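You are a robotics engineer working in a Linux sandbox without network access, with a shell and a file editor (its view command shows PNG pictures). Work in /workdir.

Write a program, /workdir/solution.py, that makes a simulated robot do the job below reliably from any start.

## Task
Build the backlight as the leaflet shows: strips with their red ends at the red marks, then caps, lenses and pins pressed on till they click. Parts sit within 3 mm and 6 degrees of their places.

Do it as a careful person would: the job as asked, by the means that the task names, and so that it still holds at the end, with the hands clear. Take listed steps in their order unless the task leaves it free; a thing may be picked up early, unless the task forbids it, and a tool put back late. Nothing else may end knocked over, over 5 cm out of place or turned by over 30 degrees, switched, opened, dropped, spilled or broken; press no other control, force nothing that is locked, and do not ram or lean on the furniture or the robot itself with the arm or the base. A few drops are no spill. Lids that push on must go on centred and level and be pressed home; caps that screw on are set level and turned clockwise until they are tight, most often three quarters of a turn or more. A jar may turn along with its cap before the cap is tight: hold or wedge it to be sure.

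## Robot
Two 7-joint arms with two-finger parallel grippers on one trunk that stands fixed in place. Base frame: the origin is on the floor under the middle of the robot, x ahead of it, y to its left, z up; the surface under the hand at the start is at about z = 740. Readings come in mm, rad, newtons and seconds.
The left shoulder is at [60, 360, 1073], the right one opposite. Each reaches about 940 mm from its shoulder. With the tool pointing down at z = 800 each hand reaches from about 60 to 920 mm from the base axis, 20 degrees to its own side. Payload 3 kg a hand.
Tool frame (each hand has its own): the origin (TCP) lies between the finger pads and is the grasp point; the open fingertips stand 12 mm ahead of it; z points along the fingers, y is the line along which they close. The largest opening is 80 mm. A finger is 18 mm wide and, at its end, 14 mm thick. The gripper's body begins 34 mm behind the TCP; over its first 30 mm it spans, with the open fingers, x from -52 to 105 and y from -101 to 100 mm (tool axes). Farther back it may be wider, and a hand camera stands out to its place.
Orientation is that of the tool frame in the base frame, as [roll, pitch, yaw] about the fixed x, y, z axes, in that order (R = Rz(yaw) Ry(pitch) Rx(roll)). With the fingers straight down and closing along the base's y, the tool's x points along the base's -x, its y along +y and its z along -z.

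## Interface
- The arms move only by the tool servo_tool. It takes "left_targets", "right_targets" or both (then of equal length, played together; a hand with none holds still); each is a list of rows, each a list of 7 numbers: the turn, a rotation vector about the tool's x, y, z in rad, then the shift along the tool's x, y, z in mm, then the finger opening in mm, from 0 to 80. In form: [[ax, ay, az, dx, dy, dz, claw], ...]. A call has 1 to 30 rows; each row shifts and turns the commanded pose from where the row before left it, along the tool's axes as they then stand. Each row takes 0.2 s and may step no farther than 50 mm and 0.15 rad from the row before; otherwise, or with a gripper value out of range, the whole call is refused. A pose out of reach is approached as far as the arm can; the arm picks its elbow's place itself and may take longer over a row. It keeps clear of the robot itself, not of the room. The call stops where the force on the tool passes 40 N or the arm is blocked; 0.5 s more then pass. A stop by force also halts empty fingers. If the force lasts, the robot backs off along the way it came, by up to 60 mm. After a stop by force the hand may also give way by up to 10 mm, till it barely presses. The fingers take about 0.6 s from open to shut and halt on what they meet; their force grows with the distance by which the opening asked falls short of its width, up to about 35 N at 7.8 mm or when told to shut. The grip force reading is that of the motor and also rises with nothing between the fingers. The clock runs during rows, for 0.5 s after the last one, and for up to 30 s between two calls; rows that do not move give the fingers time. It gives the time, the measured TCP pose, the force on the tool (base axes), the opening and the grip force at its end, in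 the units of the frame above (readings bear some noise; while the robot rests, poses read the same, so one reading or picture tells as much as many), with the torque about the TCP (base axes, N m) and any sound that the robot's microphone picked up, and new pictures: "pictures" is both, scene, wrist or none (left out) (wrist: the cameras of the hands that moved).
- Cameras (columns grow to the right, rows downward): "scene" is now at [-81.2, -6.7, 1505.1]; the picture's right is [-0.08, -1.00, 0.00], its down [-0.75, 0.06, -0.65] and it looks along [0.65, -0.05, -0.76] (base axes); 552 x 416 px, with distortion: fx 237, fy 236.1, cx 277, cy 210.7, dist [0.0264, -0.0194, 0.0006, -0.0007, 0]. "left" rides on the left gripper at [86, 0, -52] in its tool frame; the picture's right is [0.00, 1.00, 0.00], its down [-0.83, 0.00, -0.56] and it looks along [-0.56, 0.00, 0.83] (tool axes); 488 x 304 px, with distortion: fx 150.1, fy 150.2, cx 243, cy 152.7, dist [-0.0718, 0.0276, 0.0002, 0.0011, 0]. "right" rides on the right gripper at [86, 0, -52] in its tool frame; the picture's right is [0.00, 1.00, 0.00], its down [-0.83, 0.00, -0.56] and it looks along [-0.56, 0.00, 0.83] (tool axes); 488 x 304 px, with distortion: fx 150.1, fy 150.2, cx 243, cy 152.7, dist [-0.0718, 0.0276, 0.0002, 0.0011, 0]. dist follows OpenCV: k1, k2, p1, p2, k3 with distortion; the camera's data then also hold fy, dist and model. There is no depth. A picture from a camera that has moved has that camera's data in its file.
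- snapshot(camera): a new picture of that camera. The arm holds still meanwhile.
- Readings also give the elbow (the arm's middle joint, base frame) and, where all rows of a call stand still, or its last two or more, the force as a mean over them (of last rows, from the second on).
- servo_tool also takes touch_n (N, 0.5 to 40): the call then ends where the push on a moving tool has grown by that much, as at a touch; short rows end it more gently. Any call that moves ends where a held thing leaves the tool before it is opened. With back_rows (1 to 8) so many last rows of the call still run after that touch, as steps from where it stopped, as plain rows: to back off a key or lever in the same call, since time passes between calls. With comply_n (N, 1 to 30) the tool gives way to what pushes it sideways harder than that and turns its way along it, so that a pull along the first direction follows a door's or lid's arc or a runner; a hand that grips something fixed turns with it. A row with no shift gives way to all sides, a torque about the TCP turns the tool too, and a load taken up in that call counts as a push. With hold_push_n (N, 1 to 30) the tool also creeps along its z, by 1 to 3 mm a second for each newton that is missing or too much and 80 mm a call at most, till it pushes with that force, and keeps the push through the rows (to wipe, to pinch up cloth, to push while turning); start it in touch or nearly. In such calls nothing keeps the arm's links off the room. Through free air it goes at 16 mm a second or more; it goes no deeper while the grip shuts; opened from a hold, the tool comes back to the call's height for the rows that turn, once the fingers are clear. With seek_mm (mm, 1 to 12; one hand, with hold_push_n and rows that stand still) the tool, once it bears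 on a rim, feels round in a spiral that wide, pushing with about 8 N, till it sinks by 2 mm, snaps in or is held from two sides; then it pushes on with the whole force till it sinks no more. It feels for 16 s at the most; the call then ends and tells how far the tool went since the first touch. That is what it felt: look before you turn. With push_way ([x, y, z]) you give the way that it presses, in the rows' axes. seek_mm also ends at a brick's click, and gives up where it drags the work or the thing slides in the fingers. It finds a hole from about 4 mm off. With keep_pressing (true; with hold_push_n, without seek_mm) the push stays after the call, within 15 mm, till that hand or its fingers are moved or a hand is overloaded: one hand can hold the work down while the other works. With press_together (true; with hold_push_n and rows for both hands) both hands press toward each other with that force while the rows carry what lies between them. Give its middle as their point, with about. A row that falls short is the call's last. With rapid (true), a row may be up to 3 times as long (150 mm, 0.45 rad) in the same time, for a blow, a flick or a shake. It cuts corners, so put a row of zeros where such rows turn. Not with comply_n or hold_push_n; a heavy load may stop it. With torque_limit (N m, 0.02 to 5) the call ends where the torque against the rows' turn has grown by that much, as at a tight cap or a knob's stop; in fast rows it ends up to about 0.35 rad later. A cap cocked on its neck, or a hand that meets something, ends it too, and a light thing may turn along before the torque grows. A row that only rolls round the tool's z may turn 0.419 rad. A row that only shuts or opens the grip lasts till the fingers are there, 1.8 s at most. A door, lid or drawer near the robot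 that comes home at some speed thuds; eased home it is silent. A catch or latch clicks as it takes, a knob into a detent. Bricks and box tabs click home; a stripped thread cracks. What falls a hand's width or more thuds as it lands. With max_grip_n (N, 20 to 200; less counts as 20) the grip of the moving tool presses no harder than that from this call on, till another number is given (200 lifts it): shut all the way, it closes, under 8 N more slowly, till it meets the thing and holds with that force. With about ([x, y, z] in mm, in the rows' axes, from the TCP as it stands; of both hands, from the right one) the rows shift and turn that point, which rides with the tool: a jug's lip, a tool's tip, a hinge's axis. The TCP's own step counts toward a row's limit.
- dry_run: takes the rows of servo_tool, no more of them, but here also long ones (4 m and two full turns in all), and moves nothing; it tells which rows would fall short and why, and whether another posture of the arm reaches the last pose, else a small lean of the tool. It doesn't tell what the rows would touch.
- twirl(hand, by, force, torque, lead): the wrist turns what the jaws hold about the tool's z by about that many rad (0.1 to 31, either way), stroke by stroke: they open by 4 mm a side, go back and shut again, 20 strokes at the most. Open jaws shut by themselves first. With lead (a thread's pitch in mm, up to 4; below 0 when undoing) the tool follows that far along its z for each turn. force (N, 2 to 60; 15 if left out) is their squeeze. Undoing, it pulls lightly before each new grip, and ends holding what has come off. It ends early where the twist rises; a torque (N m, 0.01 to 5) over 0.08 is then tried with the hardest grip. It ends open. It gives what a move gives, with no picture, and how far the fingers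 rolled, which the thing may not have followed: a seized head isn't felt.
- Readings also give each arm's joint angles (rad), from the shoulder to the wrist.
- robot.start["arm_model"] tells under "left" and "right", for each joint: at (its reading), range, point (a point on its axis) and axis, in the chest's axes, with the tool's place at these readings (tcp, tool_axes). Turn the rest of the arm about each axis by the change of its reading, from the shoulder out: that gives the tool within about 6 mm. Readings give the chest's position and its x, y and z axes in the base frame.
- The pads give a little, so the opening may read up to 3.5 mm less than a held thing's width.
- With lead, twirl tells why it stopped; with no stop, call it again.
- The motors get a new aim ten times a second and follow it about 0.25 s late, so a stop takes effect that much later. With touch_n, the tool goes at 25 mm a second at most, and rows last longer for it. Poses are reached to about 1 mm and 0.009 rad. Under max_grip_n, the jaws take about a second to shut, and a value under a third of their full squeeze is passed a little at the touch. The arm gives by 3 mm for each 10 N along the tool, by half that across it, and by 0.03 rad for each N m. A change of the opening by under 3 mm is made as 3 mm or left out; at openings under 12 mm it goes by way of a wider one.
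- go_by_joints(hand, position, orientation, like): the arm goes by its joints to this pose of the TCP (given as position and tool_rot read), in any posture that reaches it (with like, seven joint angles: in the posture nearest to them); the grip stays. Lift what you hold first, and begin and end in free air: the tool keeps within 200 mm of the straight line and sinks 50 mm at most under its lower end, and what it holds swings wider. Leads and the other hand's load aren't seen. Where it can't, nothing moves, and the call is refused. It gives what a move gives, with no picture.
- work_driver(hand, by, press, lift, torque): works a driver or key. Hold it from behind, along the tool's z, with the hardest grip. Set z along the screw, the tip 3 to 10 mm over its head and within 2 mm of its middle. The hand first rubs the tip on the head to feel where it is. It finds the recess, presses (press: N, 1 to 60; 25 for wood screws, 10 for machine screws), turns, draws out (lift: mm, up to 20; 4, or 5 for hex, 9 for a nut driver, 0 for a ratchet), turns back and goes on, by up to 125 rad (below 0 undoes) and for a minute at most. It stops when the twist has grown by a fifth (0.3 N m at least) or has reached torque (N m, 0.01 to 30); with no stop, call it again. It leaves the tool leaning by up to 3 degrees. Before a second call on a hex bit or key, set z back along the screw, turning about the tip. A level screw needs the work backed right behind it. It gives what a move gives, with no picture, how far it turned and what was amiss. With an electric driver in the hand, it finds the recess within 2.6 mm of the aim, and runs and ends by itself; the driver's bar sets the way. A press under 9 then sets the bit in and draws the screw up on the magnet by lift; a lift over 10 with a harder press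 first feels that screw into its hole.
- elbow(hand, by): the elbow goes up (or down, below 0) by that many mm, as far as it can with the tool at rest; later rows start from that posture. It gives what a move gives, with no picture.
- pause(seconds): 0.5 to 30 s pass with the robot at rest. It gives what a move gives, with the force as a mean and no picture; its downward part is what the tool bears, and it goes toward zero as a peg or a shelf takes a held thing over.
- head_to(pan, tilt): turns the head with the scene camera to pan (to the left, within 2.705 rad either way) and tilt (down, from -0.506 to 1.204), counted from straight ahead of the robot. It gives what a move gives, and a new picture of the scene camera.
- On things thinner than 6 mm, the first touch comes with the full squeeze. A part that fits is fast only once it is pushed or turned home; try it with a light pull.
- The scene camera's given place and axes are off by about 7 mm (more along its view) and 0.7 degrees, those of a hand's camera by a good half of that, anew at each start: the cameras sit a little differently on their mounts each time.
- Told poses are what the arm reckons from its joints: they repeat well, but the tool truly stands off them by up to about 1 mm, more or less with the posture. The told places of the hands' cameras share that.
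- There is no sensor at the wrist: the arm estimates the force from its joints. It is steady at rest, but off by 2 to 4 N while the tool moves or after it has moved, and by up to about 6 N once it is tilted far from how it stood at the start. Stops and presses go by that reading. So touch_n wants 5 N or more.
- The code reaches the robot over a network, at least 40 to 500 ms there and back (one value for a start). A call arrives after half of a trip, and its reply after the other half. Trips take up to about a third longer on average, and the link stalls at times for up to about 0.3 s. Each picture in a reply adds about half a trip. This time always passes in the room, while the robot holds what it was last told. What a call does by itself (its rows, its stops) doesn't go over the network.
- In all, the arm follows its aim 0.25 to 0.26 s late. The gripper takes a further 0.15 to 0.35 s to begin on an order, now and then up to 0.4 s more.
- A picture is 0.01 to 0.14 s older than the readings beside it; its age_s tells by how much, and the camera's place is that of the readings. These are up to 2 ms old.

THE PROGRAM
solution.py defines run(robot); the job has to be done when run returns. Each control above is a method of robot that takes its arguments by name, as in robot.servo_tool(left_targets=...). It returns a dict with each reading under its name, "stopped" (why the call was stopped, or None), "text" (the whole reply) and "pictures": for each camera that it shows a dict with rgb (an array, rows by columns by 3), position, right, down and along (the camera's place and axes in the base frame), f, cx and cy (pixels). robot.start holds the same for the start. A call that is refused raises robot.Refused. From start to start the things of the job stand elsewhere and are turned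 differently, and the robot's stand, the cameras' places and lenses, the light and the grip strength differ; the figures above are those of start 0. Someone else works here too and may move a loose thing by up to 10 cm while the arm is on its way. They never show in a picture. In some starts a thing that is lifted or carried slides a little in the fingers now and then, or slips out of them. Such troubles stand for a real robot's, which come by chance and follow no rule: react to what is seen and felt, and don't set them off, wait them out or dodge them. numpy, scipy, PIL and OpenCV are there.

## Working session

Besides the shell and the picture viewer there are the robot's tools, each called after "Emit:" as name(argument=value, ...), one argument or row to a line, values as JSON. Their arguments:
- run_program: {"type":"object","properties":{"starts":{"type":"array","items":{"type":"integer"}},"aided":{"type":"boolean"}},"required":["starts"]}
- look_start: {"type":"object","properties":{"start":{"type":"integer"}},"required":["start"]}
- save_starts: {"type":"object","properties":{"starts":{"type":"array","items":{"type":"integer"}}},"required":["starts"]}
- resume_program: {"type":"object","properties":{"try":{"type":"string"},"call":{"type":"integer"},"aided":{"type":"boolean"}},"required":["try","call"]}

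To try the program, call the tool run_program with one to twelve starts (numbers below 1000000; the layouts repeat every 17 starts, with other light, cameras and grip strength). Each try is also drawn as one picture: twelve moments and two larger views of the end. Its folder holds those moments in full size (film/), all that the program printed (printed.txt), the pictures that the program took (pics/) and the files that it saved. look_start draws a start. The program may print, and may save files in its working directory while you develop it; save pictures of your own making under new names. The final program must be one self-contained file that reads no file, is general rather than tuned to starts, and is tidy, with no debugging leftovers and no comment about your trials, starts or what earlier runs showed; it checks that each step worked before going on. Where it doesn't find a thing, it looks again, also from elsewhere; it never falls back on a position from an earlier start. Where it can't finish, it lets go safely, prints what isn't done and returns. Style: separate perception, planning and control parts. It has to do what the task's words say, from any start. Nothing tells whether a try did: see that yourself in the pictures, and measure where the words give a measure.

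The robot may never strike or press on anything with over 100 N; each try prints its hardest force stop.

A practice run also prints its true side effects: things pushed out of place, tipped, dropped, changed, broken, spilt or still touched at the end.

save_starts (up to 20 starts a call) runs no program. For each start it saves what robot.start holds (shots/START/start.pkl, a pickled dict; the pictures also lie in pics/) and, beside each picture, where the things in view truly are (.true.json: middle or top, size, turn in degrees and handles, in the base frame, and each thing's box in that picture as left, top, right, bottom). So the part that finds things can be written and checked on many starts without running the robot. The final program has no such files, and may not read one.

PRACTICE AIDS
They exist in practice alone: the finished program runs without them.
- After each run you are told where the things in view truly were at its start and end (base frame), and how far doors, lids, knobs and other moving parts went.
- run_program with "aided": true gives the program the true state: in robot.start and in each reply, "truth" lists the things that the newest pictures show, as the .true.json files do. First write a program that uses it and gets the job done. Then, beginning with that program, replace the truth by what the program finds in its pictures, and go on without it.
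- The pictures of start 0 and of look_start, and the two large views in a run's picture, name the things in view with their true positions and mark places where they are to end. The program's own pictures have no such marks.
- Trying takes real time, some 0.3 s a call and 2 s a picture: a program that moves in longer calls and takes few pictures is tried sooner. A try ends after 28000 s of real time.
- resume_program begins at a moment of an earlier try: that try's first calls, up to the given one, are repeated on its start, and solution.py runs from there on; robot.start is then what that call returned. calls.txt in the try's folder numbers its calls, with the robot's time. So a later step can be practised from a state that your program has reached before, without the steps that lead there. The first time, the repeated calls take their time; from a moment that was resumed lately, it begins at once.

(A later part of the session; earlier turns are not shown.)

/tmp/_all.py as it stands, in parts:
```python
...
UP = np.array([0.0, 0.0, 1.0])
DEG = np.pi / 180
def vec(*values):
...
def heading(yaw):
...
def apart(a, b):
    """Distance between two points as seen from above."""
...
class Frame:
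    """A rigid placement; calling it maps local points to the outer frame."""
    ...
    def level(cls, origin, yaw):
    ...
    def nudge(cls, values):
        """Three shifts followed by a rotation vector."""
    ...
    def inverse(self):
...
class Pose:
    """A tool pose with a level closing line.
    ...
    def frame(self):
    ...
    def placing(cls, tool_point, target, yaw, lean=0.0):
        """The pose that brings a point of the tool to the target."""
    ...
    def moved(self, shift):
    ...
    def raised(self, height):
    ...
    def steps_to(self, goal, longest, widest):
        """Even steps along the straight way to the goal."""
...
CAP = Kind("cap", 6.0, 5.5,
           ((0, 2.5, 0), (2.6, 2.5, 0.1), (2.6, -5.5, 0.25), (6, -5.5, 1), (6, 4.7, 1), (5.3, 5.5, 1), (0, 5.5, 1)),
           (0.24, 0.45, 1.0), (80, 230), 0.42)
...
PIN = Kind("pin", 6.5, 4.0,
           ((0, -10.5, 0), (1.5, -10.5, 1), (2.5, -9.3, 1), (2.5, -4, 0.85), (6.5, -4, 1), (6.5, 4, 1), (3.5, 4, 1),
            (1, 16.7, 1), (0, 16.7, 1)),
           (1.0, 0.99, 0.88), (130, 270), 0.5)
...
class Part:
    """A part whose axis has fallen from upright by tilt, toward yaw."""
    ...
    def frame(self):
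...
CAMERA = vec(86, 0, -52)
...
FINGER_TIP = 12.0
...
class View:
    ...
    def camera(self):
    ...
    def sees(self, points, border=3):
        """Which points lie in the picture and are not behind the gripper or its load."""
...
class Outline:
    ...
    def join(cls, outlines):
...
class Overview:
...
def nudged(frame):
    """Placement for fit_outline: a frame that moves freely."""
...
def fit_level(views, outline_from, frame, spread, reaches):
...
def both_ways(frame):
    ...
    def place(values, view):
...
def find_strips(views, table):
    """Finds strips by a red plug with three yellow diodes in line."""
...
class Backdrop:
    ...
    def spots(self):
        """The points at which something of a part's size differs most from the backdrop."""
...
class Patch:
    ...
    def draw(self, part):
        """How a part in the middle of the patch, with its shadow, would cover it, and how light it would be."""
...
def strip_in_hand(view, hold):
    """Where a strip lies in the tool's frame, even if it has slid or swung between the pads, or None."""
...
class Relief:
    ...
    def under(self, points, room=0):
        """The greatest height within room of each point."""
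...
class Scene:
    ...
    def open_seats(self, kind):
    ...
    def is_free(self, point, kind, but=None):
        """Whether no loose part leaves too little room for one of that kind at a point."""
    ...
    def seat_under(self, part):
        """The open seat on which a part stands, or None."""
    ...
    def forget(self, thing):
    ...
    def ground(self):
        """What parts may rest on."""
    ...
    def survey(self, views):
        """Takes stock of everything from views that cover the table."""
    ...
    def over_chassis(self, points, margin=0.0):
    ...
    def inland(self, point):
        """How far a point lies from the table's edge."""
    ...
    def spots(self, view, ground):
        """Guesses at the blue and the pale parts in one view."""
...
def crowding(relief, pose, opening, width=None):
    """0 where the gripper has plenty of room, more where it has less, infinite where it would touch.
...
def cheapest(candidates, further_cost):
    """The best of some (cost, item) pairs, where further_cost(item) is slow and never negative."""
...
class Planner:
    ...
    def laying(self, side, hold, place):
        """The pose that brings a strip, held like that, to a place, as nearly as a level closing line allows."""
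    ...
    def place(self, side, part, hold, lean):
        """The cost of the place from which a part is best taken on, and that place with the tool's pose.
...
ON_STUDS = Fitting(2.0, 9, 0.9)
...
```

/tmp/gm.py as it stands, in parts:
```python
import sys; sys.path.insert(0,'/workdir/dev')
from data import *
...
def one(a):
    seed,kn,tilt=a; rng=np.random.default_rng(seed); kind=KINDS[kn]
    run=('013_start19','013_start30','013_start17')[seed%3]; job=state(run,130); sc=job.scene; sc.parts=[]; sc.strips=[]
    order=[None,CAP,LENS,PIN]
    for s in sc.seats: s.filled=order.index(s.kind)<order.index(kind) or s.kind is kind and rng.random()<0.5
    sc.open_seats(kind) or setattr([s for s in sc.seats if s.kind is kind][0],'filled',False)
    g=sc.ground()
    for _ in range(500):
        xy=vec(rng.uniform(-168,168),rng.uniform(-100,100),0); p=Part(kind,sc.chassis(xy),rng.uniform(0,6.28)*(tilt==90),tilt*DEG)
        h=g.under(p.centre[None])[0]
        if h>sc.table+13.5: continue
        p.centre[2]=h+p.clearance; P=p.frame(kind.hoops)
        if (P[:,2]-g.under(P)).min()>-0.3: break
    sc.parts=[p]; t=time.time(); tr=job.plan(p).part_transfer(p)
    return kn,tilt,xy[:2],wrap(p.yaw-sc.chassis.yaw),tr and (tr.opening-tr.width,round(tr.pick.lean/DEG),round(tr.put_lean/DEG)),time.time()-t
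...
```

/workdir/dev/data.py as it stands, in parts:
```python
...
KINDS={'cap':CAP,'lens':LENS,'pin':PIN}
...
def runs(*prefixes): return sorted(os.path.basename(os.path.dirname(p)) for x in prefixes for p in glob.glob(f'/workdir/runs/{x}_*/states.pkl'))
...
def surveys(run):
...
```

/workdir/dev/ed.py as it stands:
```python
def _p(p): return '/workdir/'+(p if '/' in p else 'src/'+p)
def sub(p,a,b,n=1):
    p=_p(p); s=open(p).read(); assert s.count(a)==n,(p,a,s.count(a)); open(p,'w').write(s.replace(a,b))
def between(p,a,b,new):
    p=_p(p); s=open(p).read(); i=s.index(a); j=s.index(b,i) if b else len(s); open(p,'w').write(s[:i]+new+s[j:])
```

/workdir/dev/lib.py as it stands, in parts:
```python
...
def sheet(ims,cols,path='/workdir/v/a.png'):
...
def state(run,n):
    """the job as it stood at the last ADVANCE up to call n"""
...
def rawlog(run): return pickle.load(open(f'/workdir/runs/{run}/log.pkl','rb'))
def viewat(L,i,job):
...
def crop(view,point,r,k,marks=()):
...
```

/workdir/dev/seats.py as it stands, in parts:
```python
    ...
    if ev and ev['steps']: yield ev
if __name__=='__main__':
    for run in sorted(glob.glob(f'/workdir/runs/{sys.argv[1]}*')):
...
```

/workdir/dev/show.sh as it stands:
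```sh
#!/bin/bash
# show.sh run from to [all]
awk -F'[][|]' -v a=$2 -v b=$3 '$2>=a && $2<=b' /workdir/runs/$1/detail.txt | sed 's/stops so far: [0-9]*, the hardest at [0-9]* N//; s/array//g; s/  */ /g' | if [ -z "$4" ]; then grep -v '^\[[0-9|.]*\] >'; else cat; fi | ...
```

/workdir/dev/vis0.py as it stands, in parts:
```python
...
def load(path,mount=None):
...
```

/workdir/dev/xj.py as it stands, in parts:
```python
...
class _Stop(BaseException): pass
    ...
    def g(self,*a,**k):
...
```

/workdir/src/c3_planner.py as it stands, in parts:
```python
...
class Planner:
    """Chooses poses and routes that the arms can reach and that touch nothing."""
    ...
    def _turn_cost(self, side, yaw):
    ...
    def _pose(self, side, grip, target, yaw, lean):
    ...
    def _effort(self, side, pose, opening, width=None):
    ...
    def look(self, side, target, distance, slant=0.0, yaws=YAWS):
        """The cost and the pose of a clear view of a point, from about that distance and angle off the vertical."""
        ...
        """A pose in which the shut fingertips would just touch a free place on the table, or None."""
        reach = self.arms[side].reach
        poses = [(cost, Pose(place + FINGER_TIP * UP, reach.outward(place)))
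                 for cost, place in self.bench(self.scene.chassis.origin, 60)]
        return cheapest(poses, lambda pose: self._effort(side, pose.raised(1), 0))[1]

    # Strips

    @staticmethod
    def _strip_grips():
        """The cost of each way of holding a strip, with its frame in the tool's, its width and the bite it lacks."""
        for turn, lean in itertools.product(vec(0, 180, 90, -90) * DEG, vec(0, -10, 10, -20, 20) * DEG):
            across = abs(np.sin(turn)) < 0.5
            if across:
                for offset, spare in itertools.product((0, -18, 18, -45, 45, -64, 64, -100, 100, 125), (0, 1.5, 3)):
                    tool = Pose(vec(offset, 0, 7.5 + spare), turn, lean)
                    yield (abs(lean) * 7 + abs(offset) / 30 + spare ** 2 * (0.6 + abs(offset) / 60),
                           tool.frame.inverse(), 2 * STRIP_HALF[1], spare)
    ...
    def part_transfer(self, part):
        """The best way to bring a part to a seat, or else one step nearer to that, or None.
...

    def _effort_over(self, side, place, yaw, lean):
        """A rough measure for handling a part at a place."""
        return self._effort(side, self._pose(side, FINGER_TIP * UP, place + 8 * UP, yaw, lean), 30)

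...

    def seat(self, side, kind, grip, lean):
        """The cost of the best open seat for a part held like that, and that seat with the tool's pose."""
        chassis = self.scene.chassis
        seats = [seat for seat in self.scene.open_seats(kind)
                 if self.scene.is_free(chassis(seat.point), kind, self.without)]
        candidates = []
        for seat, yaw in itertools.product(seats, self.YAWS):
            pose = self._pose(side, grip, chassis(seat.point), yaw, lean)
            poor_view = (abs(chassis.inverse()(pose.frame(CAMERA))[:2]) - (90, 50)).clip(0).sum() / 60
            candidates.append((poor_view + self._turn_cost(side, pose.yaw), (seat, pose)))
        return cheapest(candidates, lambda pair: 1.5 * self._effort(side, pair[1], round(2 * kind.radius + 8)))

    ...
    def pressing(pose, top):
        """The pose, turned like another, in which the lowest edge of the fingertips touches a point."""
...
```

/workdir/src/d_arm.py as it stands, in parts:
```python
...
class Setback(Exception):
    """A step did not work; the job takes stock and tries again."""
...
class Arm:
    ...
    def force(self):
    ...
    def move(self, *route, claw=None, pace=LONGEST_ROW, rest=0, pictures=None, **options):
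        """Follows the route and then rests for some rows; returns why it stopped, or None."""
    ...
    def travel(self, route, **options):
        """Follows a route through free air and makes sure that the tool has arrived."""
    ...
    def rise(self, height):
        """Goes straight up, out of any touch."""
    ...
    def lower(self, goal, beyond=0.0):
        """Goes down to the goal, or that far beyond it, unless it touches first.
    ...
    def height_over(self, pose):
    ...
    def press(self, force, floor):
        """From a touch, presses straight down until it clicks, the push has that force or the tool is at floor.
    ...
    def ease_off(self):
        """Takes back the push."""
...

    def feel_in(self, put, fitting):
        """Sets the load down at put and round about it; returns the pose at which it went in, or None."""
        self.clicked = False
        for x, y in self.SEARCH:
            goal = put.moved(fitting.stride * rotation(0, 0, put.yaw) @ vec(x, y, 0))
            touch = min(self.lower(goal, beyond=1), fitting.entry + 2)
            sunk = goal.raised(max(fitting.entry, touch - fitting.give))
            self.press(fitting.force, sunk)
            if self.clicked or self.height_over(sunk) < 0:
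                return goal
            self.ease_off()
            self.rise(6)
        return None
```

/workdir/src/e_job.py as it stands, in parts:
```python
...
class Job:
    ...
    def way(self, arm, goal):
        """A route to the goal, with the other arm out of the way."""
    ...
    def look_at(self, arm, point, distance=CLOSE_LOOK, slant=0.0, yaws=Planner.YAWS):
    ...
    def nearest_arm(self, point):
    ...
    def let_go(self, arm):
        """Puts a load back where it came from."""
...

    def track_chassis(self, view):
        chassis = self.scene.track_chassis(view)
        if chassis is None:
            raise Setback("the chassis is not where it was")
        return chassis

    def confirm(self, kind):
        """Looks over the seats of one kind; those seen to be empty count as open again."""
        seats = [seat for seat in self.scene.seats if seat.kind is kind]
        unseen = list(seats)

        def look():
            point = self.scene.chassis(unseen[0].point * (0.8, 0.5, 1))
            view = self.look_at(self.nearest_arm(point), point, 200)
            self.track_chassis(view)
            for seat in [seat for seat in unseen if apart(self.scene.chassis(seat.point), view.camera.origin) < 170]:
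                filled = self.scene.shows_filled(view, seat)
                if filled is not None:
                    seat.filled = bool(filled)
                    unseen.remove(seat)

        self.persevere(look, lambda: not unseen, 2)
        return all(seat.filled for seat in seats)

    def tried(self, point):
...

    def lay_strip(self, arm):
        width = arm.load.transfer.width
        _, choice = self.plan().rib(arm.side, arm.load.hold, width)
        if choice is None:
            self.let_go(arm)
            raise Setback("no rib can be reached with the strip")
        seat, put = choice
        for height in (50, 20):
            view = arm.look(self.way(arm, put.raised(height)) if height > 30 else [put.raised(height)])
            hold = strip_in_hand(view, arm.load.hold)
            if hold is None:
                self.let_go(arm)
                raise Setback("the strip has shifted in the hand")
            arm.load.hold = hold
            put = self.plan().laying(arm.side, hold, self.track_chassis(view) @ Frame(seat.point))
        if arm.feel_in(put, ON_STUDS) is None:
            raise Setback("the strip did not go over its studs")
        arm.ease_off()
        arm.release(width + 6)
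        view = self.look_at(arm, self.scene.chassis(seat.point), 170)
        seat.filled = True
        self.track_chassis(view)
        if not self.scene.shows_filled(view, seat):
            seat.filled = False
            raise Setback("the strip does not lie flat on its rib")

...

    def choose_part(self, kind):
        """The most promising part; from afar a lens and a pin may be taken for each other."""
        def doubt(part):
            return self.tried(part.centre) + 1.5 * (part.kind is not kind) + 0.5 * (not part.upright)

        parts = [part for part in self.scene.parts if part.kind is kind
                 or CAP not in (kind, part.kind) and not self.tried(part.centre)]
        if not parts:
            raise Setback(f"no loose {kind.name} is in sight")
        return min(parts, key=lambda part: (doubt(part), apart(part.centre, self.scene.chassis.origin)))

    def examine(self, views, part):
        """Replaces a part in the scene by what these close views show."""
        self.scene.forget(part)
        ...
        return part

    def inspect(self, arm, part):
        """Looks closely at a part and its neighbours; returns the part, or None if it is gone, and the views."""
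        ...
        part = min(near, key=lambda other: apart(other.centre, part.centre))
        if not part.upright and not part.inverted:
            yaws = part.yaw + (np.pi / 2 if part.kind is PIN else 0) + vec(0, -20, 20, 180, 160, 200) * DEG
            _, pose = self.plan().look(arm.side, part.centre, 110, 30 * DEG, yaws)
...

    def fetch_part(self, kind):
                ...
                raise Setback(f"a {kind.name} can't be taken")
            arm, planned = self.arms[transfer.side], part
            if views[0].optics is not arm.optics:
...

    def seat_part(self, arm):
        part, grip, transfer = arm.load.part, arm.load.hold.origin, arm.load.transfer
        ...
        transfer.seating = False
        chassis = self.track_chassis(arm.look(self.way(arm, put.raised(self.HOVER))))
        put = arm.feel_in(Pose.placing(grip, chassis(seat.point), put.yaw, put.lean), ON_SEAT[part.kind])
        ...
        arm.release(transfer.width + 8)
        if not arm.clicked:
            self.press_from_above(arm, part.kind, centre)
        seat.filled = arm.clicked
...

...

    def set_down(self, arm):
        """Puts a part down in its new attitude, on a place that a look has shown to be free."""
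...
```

```bash
cd /workdir && cat > /tmp/e7.py <<'EOF'
import sys; sys.path.insert(0,'/workdir/dev')
from ed import *
sub('c3_planner.py','''    def _effort_over(self''','''    def drag(self, part):
        """How the shut fingertips, set on top of a part, can draw it into the open: the side and both poses, or None."""
        floor, top = part.centre[2] - part.clearance, part.centre + part.clearance * UP
        grip, opening = (FINGER_TIP + 1 - part.clearance) * UP, round(2 * part.kind.radius + 12)
        yaws = self.YAWS[:12] if part.upright or part.inverted else [part.yaw]
        shifts = []
        for direction, length in itertools.product(self.YAWS, (10, 18, 28, 40)):
            path = part.centre + np.arange(4, length + 1, 2)[:, None] * heading(direction)
            if self.relief.under(path, round(part.kind.radius - 2)).max() < floor + 2.5:
                room = min(crowding(self.relief, Pose.placing(grip, path[-1], yaw), opening) for yaw in yaws)
                shifts.append((min(room, 8) + length / 15, path[-1] - part.centre))
        touches = [(np.hypot(x, y) / 6, side, self._pose(side, vec(x, y, FINGER_TIP), top, yaw, 0.0))
                   for side in self.arms for yaw in self.YAWS for x in (0, -5, 5, -9, 9) for y in (0, -9, 9, -14, 14)]
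        touches = [(cost + self._effort(side, pose, 0), side, pose) for cost, side, pose in touches]
        candidates = [(cost + shift_cost, (side, pose, pose.moved(shift)))
                      for cost, side, pose in touches for shift_cost, shift in shifts]
        return cheapest(candidates, lambda choice: max(self._effort(choice[0], step, 0)
                                                       for step in choice[1].steps_to(choice[2], 6, 1)))[1]

    def _effort_over(self''')
sub('d_arm.py','''    def feel_in(self''','''    def drag(self, start, end):
        """From above start, sets the fingertips on a part and draws it along."""
        self.lower(start, beyond=4)
        self.move(self.pose.moved(end.position - start.position), pace=4, rest=1, hold_push_n=6)
        self.rise(30)

    def feel_in(self''')
between('e_job.py','    def choose_part(','    def examine(','''    def choose_part(self, kind):
        """The most promising part; from afar a lens and a pin may be taken for each other."""
        def doubt(part):
            return (self.tried(part.centre) + 1.5 * (part.kind is not kind) + 0.5 * (not part.upright)
                    + self.scene.over_chassis(part.centre))

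        parts = [part for part in self.scene.parts if part.kind is kind
                 or CAP not in (kind, part.kind) and not self.tried(part.centre)]
        if not parts:
            raise Setback(f"no loose {kind.name} is in sight")
        return min(parts, key=lambda part: (doubt(part), apart(part.centre, self.scene.chassis.origin)))

''')
between('e_job.py','        if not part.upright and not part.inverted:\n            yaws','            arm, planned =','''        if not (part.upright or part.inverted) or self.scene.over_chassis(part.centre):
            yaws = part.yaw + (np.pi / 2 if part.kind is PIN else 0) + vec(0, -20, 20, 180, 160, 200) * DEG
            plan = self.plan()
            pose = (plan.look(arm.side, part.centre, 110, 30 * DEG, yaws)[1]
                    or plan.look(arm.side, part.centre, 110, 30 * DEG)[1])
            if pose:
                views.append(arm.look(self.way(arm, pose)))
                part = self.examine(views, part)
        return part, views

    def fetch_part(self, kind):
        part = self.choose_part(kind)
        self.attempts.append(part.centre)
        part, views = self.inspect(self.nearest_arm(part.centre), part)
        for _ in range(3):
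            if part is None or part.kind is not kind or self.press_home(part):
                return
            transfer = self.plan(part).part_transfer(part)
            if transfer is None:
                self.draw_out(part)
                return
''')
sub('e_job.py','''    def seat_part(self, arm):''','''    def draw_out(self, part):
        """Moves a part that the fingers can't get round."""
        choice = self.plan(part).drag(part)
        if choice is None:
            raise Setback(f"a {part.kind.name} can't be taken")
        side, start, end = choice
        arm = self.arms[side]
        arm.travel(self.way(arm, start.raised(self.HOVER)), claw=0)
        arm.drag(start, end)
        part.centre = part.centre + 0.7 * (end.position - start.position)

    def press_home(self, part):
        """Presses a part that was left standing on its seat; returns whether it is home now."""
        seat = self.scene.seat_under(part)
        if seat is None:
            return False
        arm = self.nearest_arm(part.centre)
        put = self.plan(part).over_seat(arm.side, seat)
        chassis = self.track_chassis(arm.look(self.way(arm, put and put.raised(self.HOVER + 10))))
        arm.clicked = False
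        seat.filled = self.press_from_above(arm, part.kind, chassis(seat.point))
        if seat.filled:
            self.scene.forget(part)
        return seat.filled

    def seat_part(self, arm):''')
between('e_job.py','''        if not arm.clicked:
            self.press_from_above''','    def set_down(','''        seat.filled = arm.clicked or self.press_from_above(arm, part.kind, centre)
        if not seat.filled:
            raise Setback(f"the {part.kind.name} did not click")

    def press_from_above(self, arm, kind, centre):
        """Presses a part home with the fingertips, which stay apart for a pin's spike; returns whether it is home."""
        home = Planner.pressing(arm.pose, centre + kind.half_height * UP)
        arm.travel([home.raised(self.HOVER)], claw=8.5 if kind is PIN else 0)
        arm.lower(home)
        arm.press(45, home.raised(-3))
        all_the_way = arm.force[2] > 35 and abs(arm.height_over(home)) < 0.6
        arm.ease_off()
        arm.rise(30)
        return arm.clicked or all_the_way

''')
between('c3_planner.py','    def seat(self, side','    @staticmethod\n    def pressing','''    def seat(self, side, kind, grip, lean, seats=None):
        """The cost of the best open seat for a part held like that, and that seat with the tool's pose."""
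        chassis = self.scene.chassis
        seats = seats or [seat for seat in self.scene.open_seats(kind)
                          if self.scene.is_free(chassis(seat.point), kind, self.without)]
        candidates = []
        for seat, yaw in itertools.product(seats, self.YAWS):
            pose = self._pose(side, grip, chassis(seat.point), yaw, lean)
            poor_view = (abs(chassis.inverse()(pose.frame(CAMERA))[:2]) - (90, 50)).clip(0).sum() / 60
            candidates.append((poor_view + self._turn_cost(side, pose.yaw), (seat, pose)))
        return cheapest(candidates, lambda pair: 1.5 * self._effort(side, pair[1], round(2 * kind.radius + 8)))

    def over_seat(self, side, seat):
        """A pose with the fingertips on top of a seat's part, or None."""
        choices = [self.seat(side, seat.kind, (FINGER_TIP + seat.kind.half_height) * UP, lean * DEG, [seat])[1]
                   for lean in (0, 15, -15)]
        return next((choice[1] for choice in choices if choice), None)

''')
EOF
python3 /tmp/e7.py; sed -i 's/sc.parts=\[p\]; t=time.time(); tr=job.plan(p).part_transfer(p)/sc.parts=[p]; t=time.time(); tr=job.plan(p).part_transfer(p)\n    if not tr:\n        t=time.time(); d=job.plan(p).drag(p); p.centre=p.centre+(d[2].position-d[1].position if d else 0); t1=time.time()-t; print(kn,tilt,xy[:2].round(),d and ((d[2].position-d[1].position)@sc.chassis.axes).round(),d and d[1].frame.inverse()(p.centre-d[2].position+d[1].position).round(),bool(job.plan(p).part_transfer(p)),round(t1,1),flush=True)/' /tmp/gm.py; time python3 /tmp/gm.py 30
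```

```text
cap 90 [-159.   51.] [ 7. -7.  0.] [ -9. -14.  18.] False 0.6
cap 90 [158. -40.] [-2. 10.  0.] [-5.  0. 18.] False 0.7
cap 90 [-24.  22.] [ 7. -7.  0.] [ 0.  0. 18.] False 0.9
cap 90 [-17.  28.] [18. -1.  0.] [ 0.  0. 18.] True 0.8
cap 90 [-26. -78.] [-10.   2.   0.] [ 0.  0. 18.] False 0.6
cap 90 [149. -19.] [-10.   2.   0.] [ 5.  0. 18.] True 0.6
lens 0 [-23.  34.] [27. -8.  0.] [ 0.  0. 16.] True 0.8
lens 0 [150.  85.] [-28.  -1.   0.] [ 0.  0. 16.] True 1.0
lens 0 [158. -40.] [-38.  12.   0.] [  5. -14.  16.] True 1.0
lens 0 [-17.  28.] [28. -1.  0.] [ 0.  0. 16.] True 1.0
lens 0 [-158.   90.] [10.  2.  0.] [-5.  9. 16.] False 1.0
lens 180 [-23.  34.] [27. -8.  0.] [ 0.  0. 16.] True 0.8
lens 180 [158. -40.] [-38.  12.   0.] [  5. -14.  16.] True 1.0
lens 180 [150.  85.] [-28.  -1.   0.] [ 0.  0. 16.] True 1.0
lens 180 [-158.   90.] [10.  2.  0.] [-5.  9. 16.] False 1.0
lens 90 [158. -40.] [ 3. 10.  0.] [ 0.  0. 21.] True 0.6
lens 90 [150.  85.] [ 5. -9.  0.] [ 0.  0. 21.] False 1.2
lens 90 [160.  56.] [  0. -10.   0.] [ 0.  0. 21.] False 0.6
lens 90 [-158.   90.] [10.  2.  0.] [ 0.  0. 21.] False 2.1
pin 90 [  5. -43.] [10. -0.  0.] [ 9.  0. 18.] False 0.8
pin 90 [144. -86.] [-10.   0.   0.] [ 5.  0. 18.] True 0.7
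pin 90 [150.  23.] [-27.   6.   0.] [ 0.  0. 18.] True 1.0
pin 90 [ 19. -26.] [ 3. 10.  0.] [ 0.  0. 18.] False 0.9
pin 90 [-76. -88.] [10. -2.  0.] [ 5.  9. 18.] False 1.0
pin 90 [-144.  -80.] [10. -3.  0.] [ 0.  0. 18.] True 0.7
pin 90 [140. -29.] [-10.  -0.   0.] [ 0.  0. 18.] True 1.1
('cap', 0) fail 0 of 30 tight 0 t 5.7 []
('cap', 90) fail 6 of 30 tight 0 t 5.2 [(-159, 51, -74), (158, -40, 150), (-24, 22, -112), (-17, 28, 80), (-26, -78, -104), (149, -19, -23)]
('lens', 0) fail 5 of 30 tight 1 t 5.1 [(-23, 34, -17), (150, 85, -89), (158, -40, -17), (-17, 28, -17), (-158, 90, -17)]
('lens', 90) fail 4 of 30 tight 1 t 6.3 [(150, 85, -132), (158, -40, 150), (160, 56, -145), (-158, 90, -37)]
('lens', 180) fail 4 of 30 tight 1 t 6.2 [(-23, 34, -17), (150, 85, -89), (158, -40, -17), (-158, 90, -17)]
('pin', 90) fail 7 of 30 tight 2 t 5.7 [(5, -43, 2), (144, -86, 30), (150, 23, 94), (19, -26, 60), (-76, -88, -155), (-144, -80, -22), (140, -29, 15)]
real	3m31.223s
user	6m31.345s
sys	0m1.377s
```

```bash
cd /workdir && cat > /tmp/e8.py <<'EOF'
import sys; sys.path.insert(0,'/workdir/dev')
from ed import *
between('c3_planner.py','        grip, opening = (FINGER_TIP + 1','        touches = [(np.hypot','''        grip, hoops = (FINGER_TIP + 1 - part.clearance) * UP, part.frame(part.kind.hoops)
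        yaws = self.scene.chassis.yaw + self.YAWS
        openings = [round(np.ptp(hoops @ heading(yaw + np.pi / 2))) + 14 for yaw in yaws[:12]]
        shifts = []
        for direction, length in itertools.product(yaws, (10, 18, 28, 40)):
            path = part.centre + np.arange(4, length + 1, 2)[:, None] * heading(direction)
            if self.relief.under(path, round(part.kind.radius - 2)).max() < floor + 2.5:
                room = min(crowding(self.relief, Pose.placing(grip, path[-1], yaw), opening)
                           for yaw, opening in zip(yaws, openings))
                shifts.append((min(room + length / 15, 12 - length / 15), path[-1] - part.centre))
''')
sub('c3_planner.py','for side in self.arms for yaw in self.YAWS for x in (0, -5','for side in self.arms for yaw in yaws for x in (0, -5')
EOF
python3 /tmp/e8.py; cat > /tmp/tc.py <<'EOF'
import sys; sys.path.insert(0,'/workdir/dev')
from data import *
ims=[]
for run,n in (('014_start24',32),('014_start24',46),('014_start24',61),('015_start24',34),('015_start26',30),('013_start30',205)):
    L=rawlog(run); job=state(run,n); sc=job.scene; v=viewat(L,n,job)
    arm=[a for a in job.arms.values() if a.optics is v.optics][0]
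    D=open(f'/workdir/runs/{run}/detail.txt').read()
    f,fit=fit_level([v],sc.chassis_features,sc.chassis,(2,2,.7,.01),(6,4,2,2))
    print(run,n,fit.support,fit.count,fit.values,[s.filled for s in sc.seats[:3]],arm.load is not None)
    ims.append(draw(v,[(f,sc.chassis_features)],2)[:, 120:-120])
sheet([cv2.resize(i,None,fx=.72,fy=.72,interpolation=cv2.INTER_AREA) for i in ims],3)
EOF
python3 /tmp/tc.py; dev/show.sh 014_start24 26 34
```

```text
014_start24 32 0.32142857142857145 36 [-1.55 -0.44  0.14 -0.  ] [False, False, False] False
014_start24 46 0.3274336283185841 37 [-1.47 -0.73  0.14 -0.01] [False, False, False] True
014_start24 61 0.3185840707964602 36 [-1.68 -0.56  0.08 -0.01] [False, False, False] True
015_start24 34 0.32142857142857145 36 [-1.52 -0.63  0.08 -0.01] [False, False, False] False
015_start26 30 0.2882882882882883 32 [ 0.81 -0.21  0.21 -0.  ] [False, False, False] False
013_start30 205 0.16908212560386474 35 [-0.15  0.11  1.13 -0.  ] [True, True, True] False
[26|83.4] SURVEY 740.9 {'cha': (531, -156, 174), 'lea': (852, -32, 0), 'hol': (669, 195, -2), 'boa': (671, -498, -2), 'rac': (719, -375, 179)} strips 1 {'cap': 6, 'lens':
[26|83.4] ADVANCE None
[29|124.4] lower right (717,-424,768.3 y-1 l0) over -0.2 xy [ 0.6 -0.1] yaw -0.22 F [-2.3 -1.7 1.3] 
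[30|125.8] grip 18.9 [0.6 0. 7.3] seating
[31|131.8] in hand (([-0.2, 0.2, -0.1]), ([-0.1, -0.1, 0.2]))
[31|131.8] chassis (([ 532. , -156.1, 740.9]), 174.21)
[32|133.3] in hand (([ 0. , -0. , -0.2]), ([ 0.1, 0.1, -0. ]))
[32|133.3] chassis None
[32|133.3] !! Trying again: the chassis is not where it was.
```

View /workdir/v/a.png

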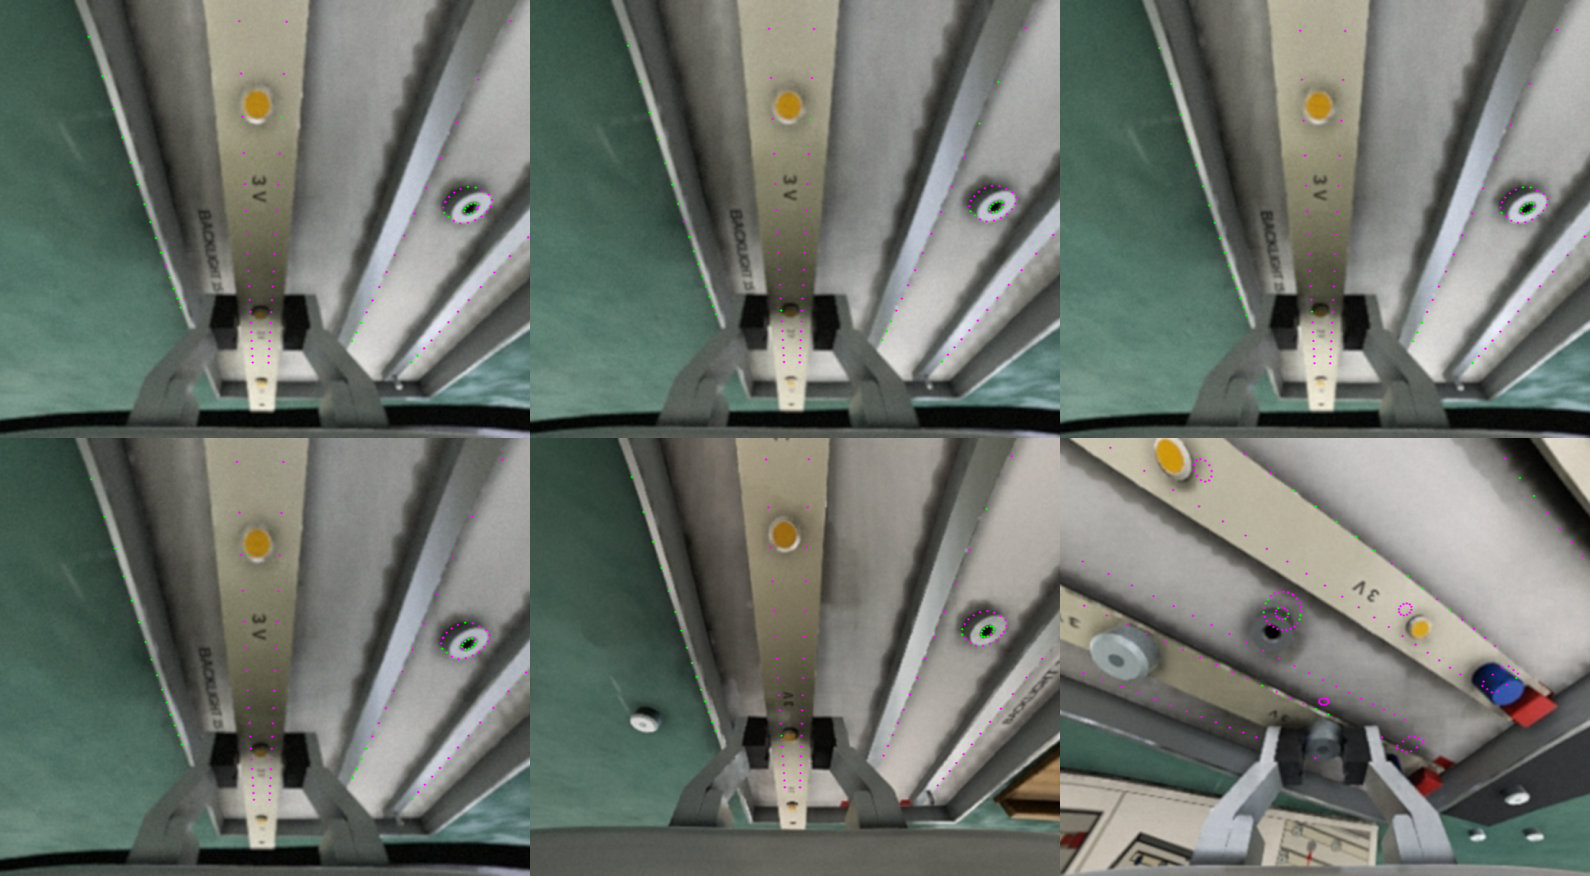

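```bash
cd /workdir && cat > /tmp/e9.py <<'EOF'
import sys; sys.path.insert(0,'/workdir/dev')
from ed import *
between('e_job.py','    def track_chassis(self, view):','    def confirm(','''    def track_chassis(self, view):
        chassis = self.scene.track_chassis(view)
        if chassis is None:
            raise Setback("the chassis is not where it was")
        return chassis

    def hover(self, arm, pose):
        """Goes to a pose over the chassis; returns the view from there and the chassis' frame as this arm sees it."""
        view = arm.look(self.way(arm, pose))
        chassis = self.scene.track_chassis(view)
        if chassis is None:
            chassis = self.track_chassis(self.look_at(arm, self.scene.chassis.origin, 200))
            view = arm.look(self.way(arm, pose))
        return view, chassis

''')
between('e_job.py','        for height in (50, 20):','        if arm.feel_in(put, ON_STUDS)','''        view, chassis = self.hover(arm, put.raised(50))
        view = arm.look([self.aim_strip(arm, view, chassis @ Frame(seat.point)).raised(20)])
        chassis = self.scene.track_chassis(view) or chassis
        put = self.aim_strip(arm, view, chassis @ Frame(seat.point))
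''')
sub('e_job.py','''    def lay_strip(self, arm):''','''    def aim_strip(self, arm, view, place):
        """The pose that brings the strip in the hand, as a view shows it, to a place."""
        hold = strip_in_hand(view, arm.load.hold)
        if hold is None:
            self.let_go(arm)
            raise Setback("the strip has shifted in the hand")
        arm.load.hold = hold
        return self.plan().laying(arm.side, hold, place)

    def lay_strip(self, arm):''')
sub('e_job.py','chassis = self.track_chassis(arm.look(self.way(arm, put and put.raised(self.HOVER + 10))))','_, chassis = self.hover(arm, put and put.raised(self.HOVER + 10))')
sub('e_job.py','chassis = self.track_chassis(arm.look(self.way(arm, put.raised(self.HOVER))))','_, chassis = self.hover(arm, put.raised(self.HOVER))')
EOF
python3 /tmp/e9.py; cat > /tmp/sv.py <<'EOF'
import sys; sys.path.insert(0,'/workdir/dev')
from data import *
from multiprocessing import Pool
cv2.setNumThreads(1)
def one(run):
    out=[]; ims=[]
    for n,job,V,T in list(surveys(run))[:int(sys.argv[1])]:
        sc=job.scene; Q={}; idf=sc.identify
        P=[t for t in T if t['name'].split()[-1] in KINDS]
        last={}
        for seat in sc.seats:
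            if seat.kind: seat.filled=any(t['name'].endswith(seat.kind.name) and apart(sc.chassis(seat.point),t['centre'])<5 and t['centre'][2]<765 for t in P)
        P=[t for t in P if t['centre'][2]<775 and not any(s.kind and s.filled and apart(sc.chassis(s.point),t['centre'])<5 for s in sc.seats)]
        st=sc.settle
        def settle(s,g):
            p=st(s,g); Q[id(p)]=(p,s[0]); return p
        sc.settle=settle; t0=time.time(); sc.survey(V); dt=time.time()-t0
        def match(p,t): return np.linalg.norm(p.centre-t['centre'])<12 and (p.kind is CAP)==t['name'].endswith('cap')
        false=[p for p in sc.parts if not any(match(p,t) for t in P)]; missed=[t for t in P if not any(match(p,t) for p in sc.parts)]
        good=[Q[id(p)][1] for p in sc.parts if p not in false]
        wrong=[p for p in sc.parts for t in P if match(p,t) and not t['name'].endswith(p.kind.name)]
        ns=sum(t['name'].endswith('strip') for t in T)
        out.append(f"{run} {n} {dt:.0f}s n{len(sc.parts)} minq {min([g.quality for g in good],default=1):.2f} ming {min([g.gain/1e3 for g in good if g.part.kind is not CAP],default=0):.0f}"+(f" wrongkind {len(wrong)}" if wrong else '')+(f" strips {len(sc.strips)}+{sum(s.filled for s in sc.seats[:3])}" if len(sc.strips)+sum(s.filled for s in sc.seats[:3])!=3 else '')
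            +''.join(f" F{p.kind.name}{p.centre[:2].round().astype(int).tolist()}q{Q[id(p)][1].quality:.2f}/{Q[id(p)][1].gain/1e3:.0f}" for p in false)+''.join(f" M{t['name'][-4:]}{np.round(t['centre']).astype(int).tolist()}" for t in missed))
        for p in false+[Part(CAP,vec(*t['centre'])) for t in missed]:
            v=min(V,key=lambda v:np.linalg.norm(v.camera.origin-Q[id(p)][1].eye) if id(p) in Q else np.linalg.norm(v.camera.origin-p.centre)+999*(not v.sees(p.centre[None])[0]))
            im=cv2.resize(crop(v,p.centre,22,6,[p.centre]),(130,130)); cv2.putText(im,f"{run[2:3]}_{run[9:]}/{n} {'F' if id(p) in Q else 'M'}",(2,10),0,0.38,(255,0,0),1); ims.append(im)
    return out,ims
if __name__=='__main__':
    R=[r for a in sys.argv[2:] for r in (runs(a) if len(a)==3 else [a])]
    with Pool(2) as P: O=P.map(one,R,1)
    for o,_ in O:
        for l in o: print(l)
    ims=[i for _,I in O for i in I]
    if ims: sheet(ims[:72],12)
EOF
time timeout 570 python3 /tmp/sv.py 3 016 015_start23 015_start31 013_start24 013_start21
```

```text
016_start17 26 34s n19 minq 0.89 ming 5176 Fpin[1001, 269]q0.52/1044 Fpin[955, -319]q0.51/1585
016_start18 26 34s n18 minq 0.94 ming 5557 Fpin[969, -284]q0.57/2701
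016_start19 26 46s n17 minq 0.92 ming 6610
016_start19 124 16s n16 minq 0.92 ming 4997
016_start24 26 59s n24 minq 0.86 ming 1946 strips 0+0 Fpin[576, -428]q0.59/1989 Fpin[619, -341]q0.67/6348 Fpin[607, -316]q0.52/4385 Fpin[598, -395]q0.79/7677 Fpin[614, -381]q0.65/5817 Flens[697, -62]q0.84/107 Flens[836, -392]q0.65/10059
016_start26 26 33s n17 minq 0.90 ming 5457
016_start26 174 14s n15 minq 0.79 ming 7259 M pin[555, -41, 750] M pin[618, -127, 750]
016_start30 28 35s n18 minq 0.79 ming 4907 Fpin[974, -233]q0.48/2810
015_start23 28 40s n17 minq 0.87 ming 5570
015_start23 250 15s n14 minq 0.70 ming 3017 Flens[675, -170]q0.48/16 Fpin[574, -220]q0.52/2495 Flens[478, 159]q0.62/36
015_start31 26 38s n17 minq 0.94 ming 4263
015_start31 225 16s n15 minq 0.89 ming 3426 Flens[552, -128]q0.58/29 Fpin[777, 82]q0.48/4 Fpin[601, -200]q0.50/1603 Flens[518, 70]q0.47/19 Flens[845, 119]q0.65/15 Mlens[887, 367, 744]
013_start24 24 61s n23 minq 0.85 ming 2250 strips 1+0 Fpin[616, -334]q0.66/6166 Fpin[601, -373]q0.64/4792 Fpin[609, -316]q0.49/3879 Fpin[577, -335]q0.56/963 Fpin[686, -384]q0.65/10881 Flens[837, -391]q0.74/12531
013_start24 47 16s n17 minq 0.89 ming 3639
013_start24 102 22s n21 minq 0.95 ming 9292 Fpin[598, 174]q0.91/5811 Fcap[629, -410]q0.48/281 Fcap[622, -116]q1.15/734 Fcap[890, -410]q0.48/232 Fpin[604, -509]q0.70/961 Fpin[793, -426]q0.76/1449
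013_start21 24 33s n19 minq 0.91 ming 4162 Flens[315, 56]q0.67/3770 Fpin[317, -60]q0.60/4350
013_start21 70 16s n17 minq 0.93 ming 3791
013_start21 110 12s n16 minq 0.92 ming 4994 Fpin[481, 113]q0.91/3599 Fpin[662, -370]q0.52/1448
real	4m46.551s
user	8m25.990s
sys	0m8.764s
```

View /workdir/v/a.png

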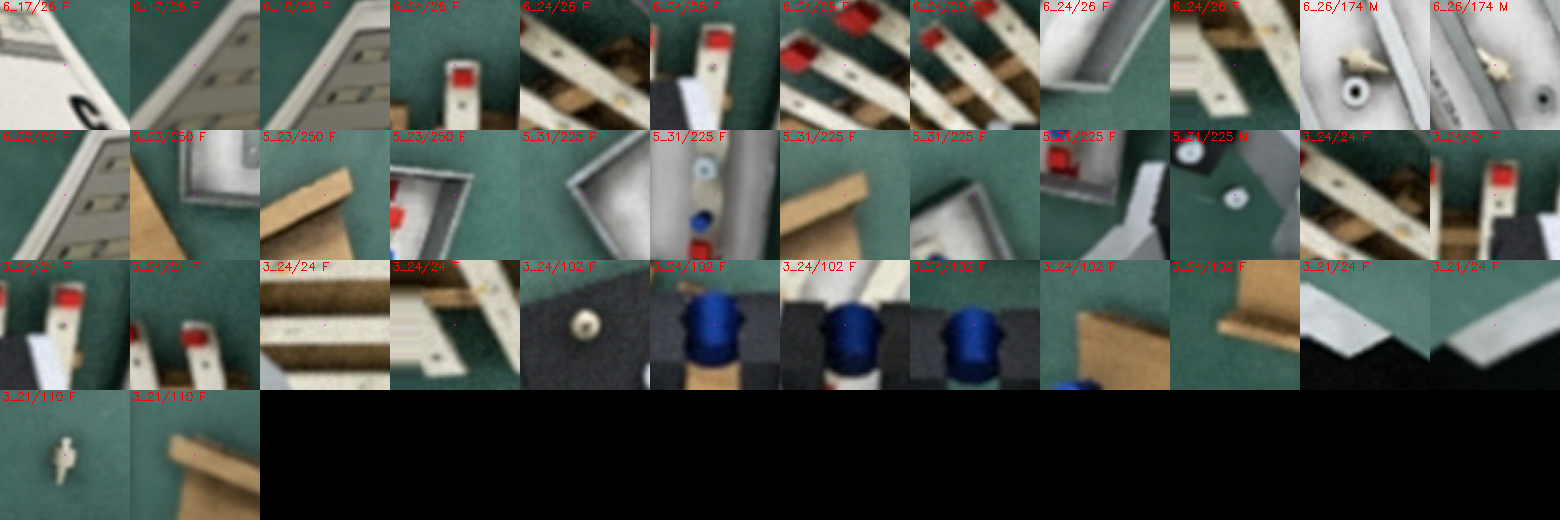

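```bash
cd /workdir && cat > /tmp/s1.py <<'EOF'
import sys; sys.path.insert(0,'/workdir/dev')
from data import *
n,job,V,T=next(surveys('016_start24')); sc=job.scene
S=[t for t in T if t['name'].endswith('strip')]; print([(t['centre'],t['yaw'],t['tilt']) for t in S])
import _all
fo=_all.fit_outline
def fo2(views,o,*a,**k):
    r=fo(views,o,*a,**k)
    if o is strip_outline: print('  fit',round(r.support,2),r.count,r.values)
    return r
_all.fit_outline=fo2
print(find_strips(V,sc.table))
t=S[0]; ims=[]
f=Frame.level(vec(*t['centre'][:2],sc.table+20),t['yaw']*DEG)
for way in both_ways(f):
    r=fo(V,strip_outline,nudged(way),(6,6,6,.05,.03,.03),(5,3,2,2)); print(r)
    if r.support>0.3:
        g=way@Frame.nudge(r.values); ff=g
for j,v in enumerate(V):
    if v.sees(ff.origin[None])[0]:
        r=fo([v],strip_outline,nudged(ff),(1,1,1,.005,.003,.003),(2,2)); print(j,round(r.support,2),r.count,round(np.linalg.norm(v.camera.origin-ff.origin)))
        ims.append(draw(v,[(ff,strip_outline)],2.4,(ff.origin,80)))
sheet(ims,4)
n,job,V,T=list(surveys('015_start31'))[1]; sc=job.scene; sc.survey(V); p=vec(887,367,744)
print('inland',sc.inland(p),[(j,bool(v.sees(p[None])[0]),[g.centre.round() for g in sc.spots(v,sc.ground()) if apart(g.centre,p)<20]) for j,v in enumerate(V)],sc.furniture['leaflet'].origin,sc.furniture['leaflet'].yaw)
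EOF
python3 /tmp/s1.py
```

```text
[([720.0, -326.0, 762.0], -1.0, 0), ([719.0, -376.0, 762.0], -1.0, 0), ([718.0, -426.0, 762.0], -1.0, 0)]
  fit 0.17 326 [-3.73  1.57 -1.58 -0.02 -0.03 -0.01]
  fit 0.17 305 [ 2.18  1.78 -2.92 -0.04 -0.04 -0.03]
  fit 0.13 213 [ 2.1  -0.01  0.47 -0.11 -0.02 -0.  ]
  fit 0.6 648 [-0.92  0.26 -0.26  0.01 -0.   -0.  ]
  fit 0.52 641 [-1.01  0.21  0.4   0.03 -0.01 -0.  ]
  fit 0.2 366 [-0.38  2.63  0.28  0.2  -0.05 -0.03]
  fit 0.12 225 [-1.22  0.81 -0.08  0.09 -0.    0.  ]
  fit 0.57 829 [-2.71  3.49  1.71 -0.03 -0.    0.02]
  fit 0.59 646 [-0.42  0.12  2.73  0.01 -0.   -0.  ]
  fit 0.2 359 [-0.66  2.38  0.37  0.21 -0.05 -0.03]
  fit 0.5 622 [ 3.4  -1.59 -1.82  0.06 -0.   -0.02]
  fit 0.18 344 [-1.88  2.46 -1.66  0.23 -0.04 -0.03]
  fit 0.19 338 [-3.21  0.39 -1.18 -0.03 -0.05 -0.03]
  fit 0.13 213 [-0.34 -1.6   1.46  0.03 -0.   -0.  ]
  fit 0.13 242 [-0.75  0.69 -0.43  0.01 -0.   -0.01]
  fit 0.13 229 [-0.1   2.33  1.13 -0.06 -0.01  0.  ]
  fit 0.14 253 [-1.29  1.58 -1.05  0.11 -0.05 -0.03]
  fit 0.57 825 [-1.08  1.29  1.73 -0.03 -0.    0.02]
  fit 0.13 205 [ 0.37  0.76  0.03  0.04 -0.03 -0.02]
  fit 0.13 208 [ 0.77  1.32 -0.94  0.01 -0.03 -0.01]
  fit 0.16 290 [-3.08  0.49 -1.16 -0.09 -0.04 -0.03]
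  fit 0.2 289 [-3.51 -0.83  1.18  0.05 -0.01 -0.  ]
  fit 0.11 174 [ 2.72 -0.86  1.15 -0.06  0.01  0.01]
  fit 0.18 311 [-2.98  0.93 -1.76 -0.01 -0.05 -0.04]
  fit 0.17 300 [-3.13  0.69 -1.22 -0.01 -0.04 -0.03]
  fit 0.57 829 [-0.27  1.5   1.69 -0.03 -0.    0.01]
  fit 0.15 225 [-1.56 -0.94  0.45  0.04  0.02  0.  ]
  fit 0.19 335 [-1.85  0.62 -1.05 -0.06 -0.05 -0.03]
  fit 0.17 250 [ 4.73  0.3  -1.7  -0.07 -0.01 -0.03]
  fit 0.13 235 [-0.57  2.77 -2.16  0.05 -0.03 -0.02]
  fit 0.57 830 [ 0.07  1.52  1.72 -0.03 -0.    0.01]
  fit 0.57 829 [ 0.49  2.05  1.72 -0.02 -0.    0.01]
  fit 0.15 231 [-2.42 -0.97  0.57  0.07  0.02 -0.01]
  fit 0.16 316 [ 0.66  2.92 -1.46  0.02 -0.02 -0.03]
  fit 0.17 322 [-2.27  1.82 -1.51  0.21 -0.04 -0.05]
  fit 0.52 641 [ 0.83 -0.48  0.37  0.03 -0.    0.01]
  fit 0.51 737 [-2.79  1.58  1.62 -0.03 -0.    0.03]
  fit 0.15 252 [-4.46 -1.1   0.92  0.17 -0.02 -0.02]
  fit 0.52 651 [ 2.42  0.03 -2.31  0.07 -0.    0.01]
  fit 0.53 654 [ 3.07  0.25 -2.25  0.07 -0.    0.01]
  fit 0.18 264 [ 4.51  1.35 -2.07 -0.05 -0.01 -0.04]
  fit 0.19 306 [ 1.78  0.82 -1.63 -0.1  -0.03 -0.03]
  fit 0.57 829 [-1.35  2.22  1.71 -0.03 -0.    0.01]
  fit 0.17 306 [-0.37  1.67 -2.32 -0.1  -0.02 -0.02]
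  fit 0.58 832 [ 2.63 -2.16 -1.29 -0.03 -0.    0.01]
  fit 0.17 315 [-3.45  0.15 -0.33 -0.08 -0.02 -0.02]
  fit 0.17 309 [ 1.7  -0.06  0.81  0.09 -0.02 -0.03]
  fit 0.51 626 [-0.82  0.17  3.32  0.02 -0.01 -0.  ]
  fit 0.6 648 [ 0.41 -1.01 -0.26  0.01 -0.    0.01]
  fit 0.17 285 [ 1.23  0.93 -1.42 -0.11 -0.02 -0.03]
  fit 0.17 302 [ 1.61 -1.1  -0.18 -0.14 -0.02 -0.04]
  fit 0.57 829 [-0.8   2.94  1.73 -0.02 -0.    0.01]
  fit 0.55 793 [-1.99  1.92  1.69 -0.03 -0.    0.03]
  fit 0.59 647 [ 3.75 -4.29 -3.26  0.01 -0.   -0.01]
  fit 0.19 358 [-1.76  1.25  0.36  0.27 -0.03 -0.  ]
  fit 0.6 650 [ 3.97 -2.59 -3.27  0.01 -0.   -0.  ]
  fit 0.15 221 [-1.46 -0.28  0.6   0.06  0.02 -0.  ]
  fit 0.17 281 [-0.17 -0.23 -0.55 -0.12 -0.01 -0.03]
  fit 0.51 627 [-0.57 -0.1   3.29  0.03 -0.   -0.01]
  fit 0.16 284 [ 0.61  0.11  0.04 -0.17 -0.02 -0.03]
  fit 0.17 284 [ 1.15  0.12 -0.75 -0.1  -0.01 -0.02]
  fit 0.16 251 [-3.38 -2.85  3.44 -0.19 -0.06 -0.08]
  fit 0.14 220 [-0.06 -0.27  2.1  -0.19 -0.05 -0.05]
  fit 0.59 645 [-0.44  0.4   2.73  0.01 -0.   -0.  ]
  fit 0.13 208 [-3.48 -2.07  3.52 -0.07 -0.05 -0.04]
  fit 0.18 352 [-3.68  1.78 -0.61 -0.14 -0.05 -0.04]
  fit 0.17 267 [ 2.12 -0.27 -0.9  -0.01  0.01 -0.01]
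  fit 0.18 312 [-2.28  0.92 -0.69 -0.11 -0.03 -0.03]
  fit 0.57 824 [-0.54  0.84  1.72 -0.03 -0.    0.02]
  fit 0.15 278 [-1.62 -1.06  0.33  0.05  0.01 -0.  ]
  fit 0.15 283 [-1.03  1.4  -2.44 -0.07 -0.02 -0.01]
  fit 0.59 647 [ 3.57 -4.58 -3.26  0.01 -0.    0.01]
  fit 0.52 645 [ 0.87  0.15 -2.51  0.03 -0.01  0.02]
  fit 0.13 239 [-2.78 -0.86  2.34 -0.06 -0.02 -0.01]
  fit 0.51 635 [-0.75 -1.27  0.34  0.03 -0.    0.01]
  fit 0.21 409 [-1.35  2.1   0.14  0.21 -0.04 -0.03]
  fit 0.15 220 [ 6.53  3.36 -4.24 -0.03 -0.01 -0.01]
  fit 0.14 126 [-1.19 -3.31  2.82  0.1   0.03  0.03]
  fit 0.58 833 [-0.2   0.89  1.71 -0.03 -0.    0.01]
  fit 0.59 647 [ 1.72  0.36 -0.27  0.01 -0.   -0.01]
  fit 0.57 828 [ 2.48 -0.79 -1.29 -0.03 -0.    0.02]
  fit 0.59 647 [ 4.91 -2.04 -3.27  0.01 -0.    0.03]
  fit 0.34 424 [ 1.63 -0.85  3.78  0.19  0.   -0.  ]
  fit 0.27 357 [-0.23 -1.1  -1.3  -0.03  0.04 -0.05]
[]
Fit(values=array([-2.43,  0.51,  1.73, -0.03, -0.  , -0.  ]), support=np.float64(0.5726141078838174), count=828)
Fit(values=array([ 2.81, -0.6 ,  1.85,  0.02,  0.  , -0.  ]), support=np.float64(0.5072674418604651), count=698)
1 0.71 47 517
2 0.91 67 595
4 0.85 105 272
5 0.82 106 333
8 0.82 107 358
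9 0.87 60 250
13 0.78 100 371
14 0.8 103 374
15 0.75 97 265
17 0.98 86 328
18 0.89 62 261
inland 103.63961030678928 [(0, False, []), (1, False, []), (2, False, []), (3, False, []), (4, False, []), (5, False, []), (6, False, []), (7, False, [])] [972.  -92.  739.8] 0.13962634015954636
```

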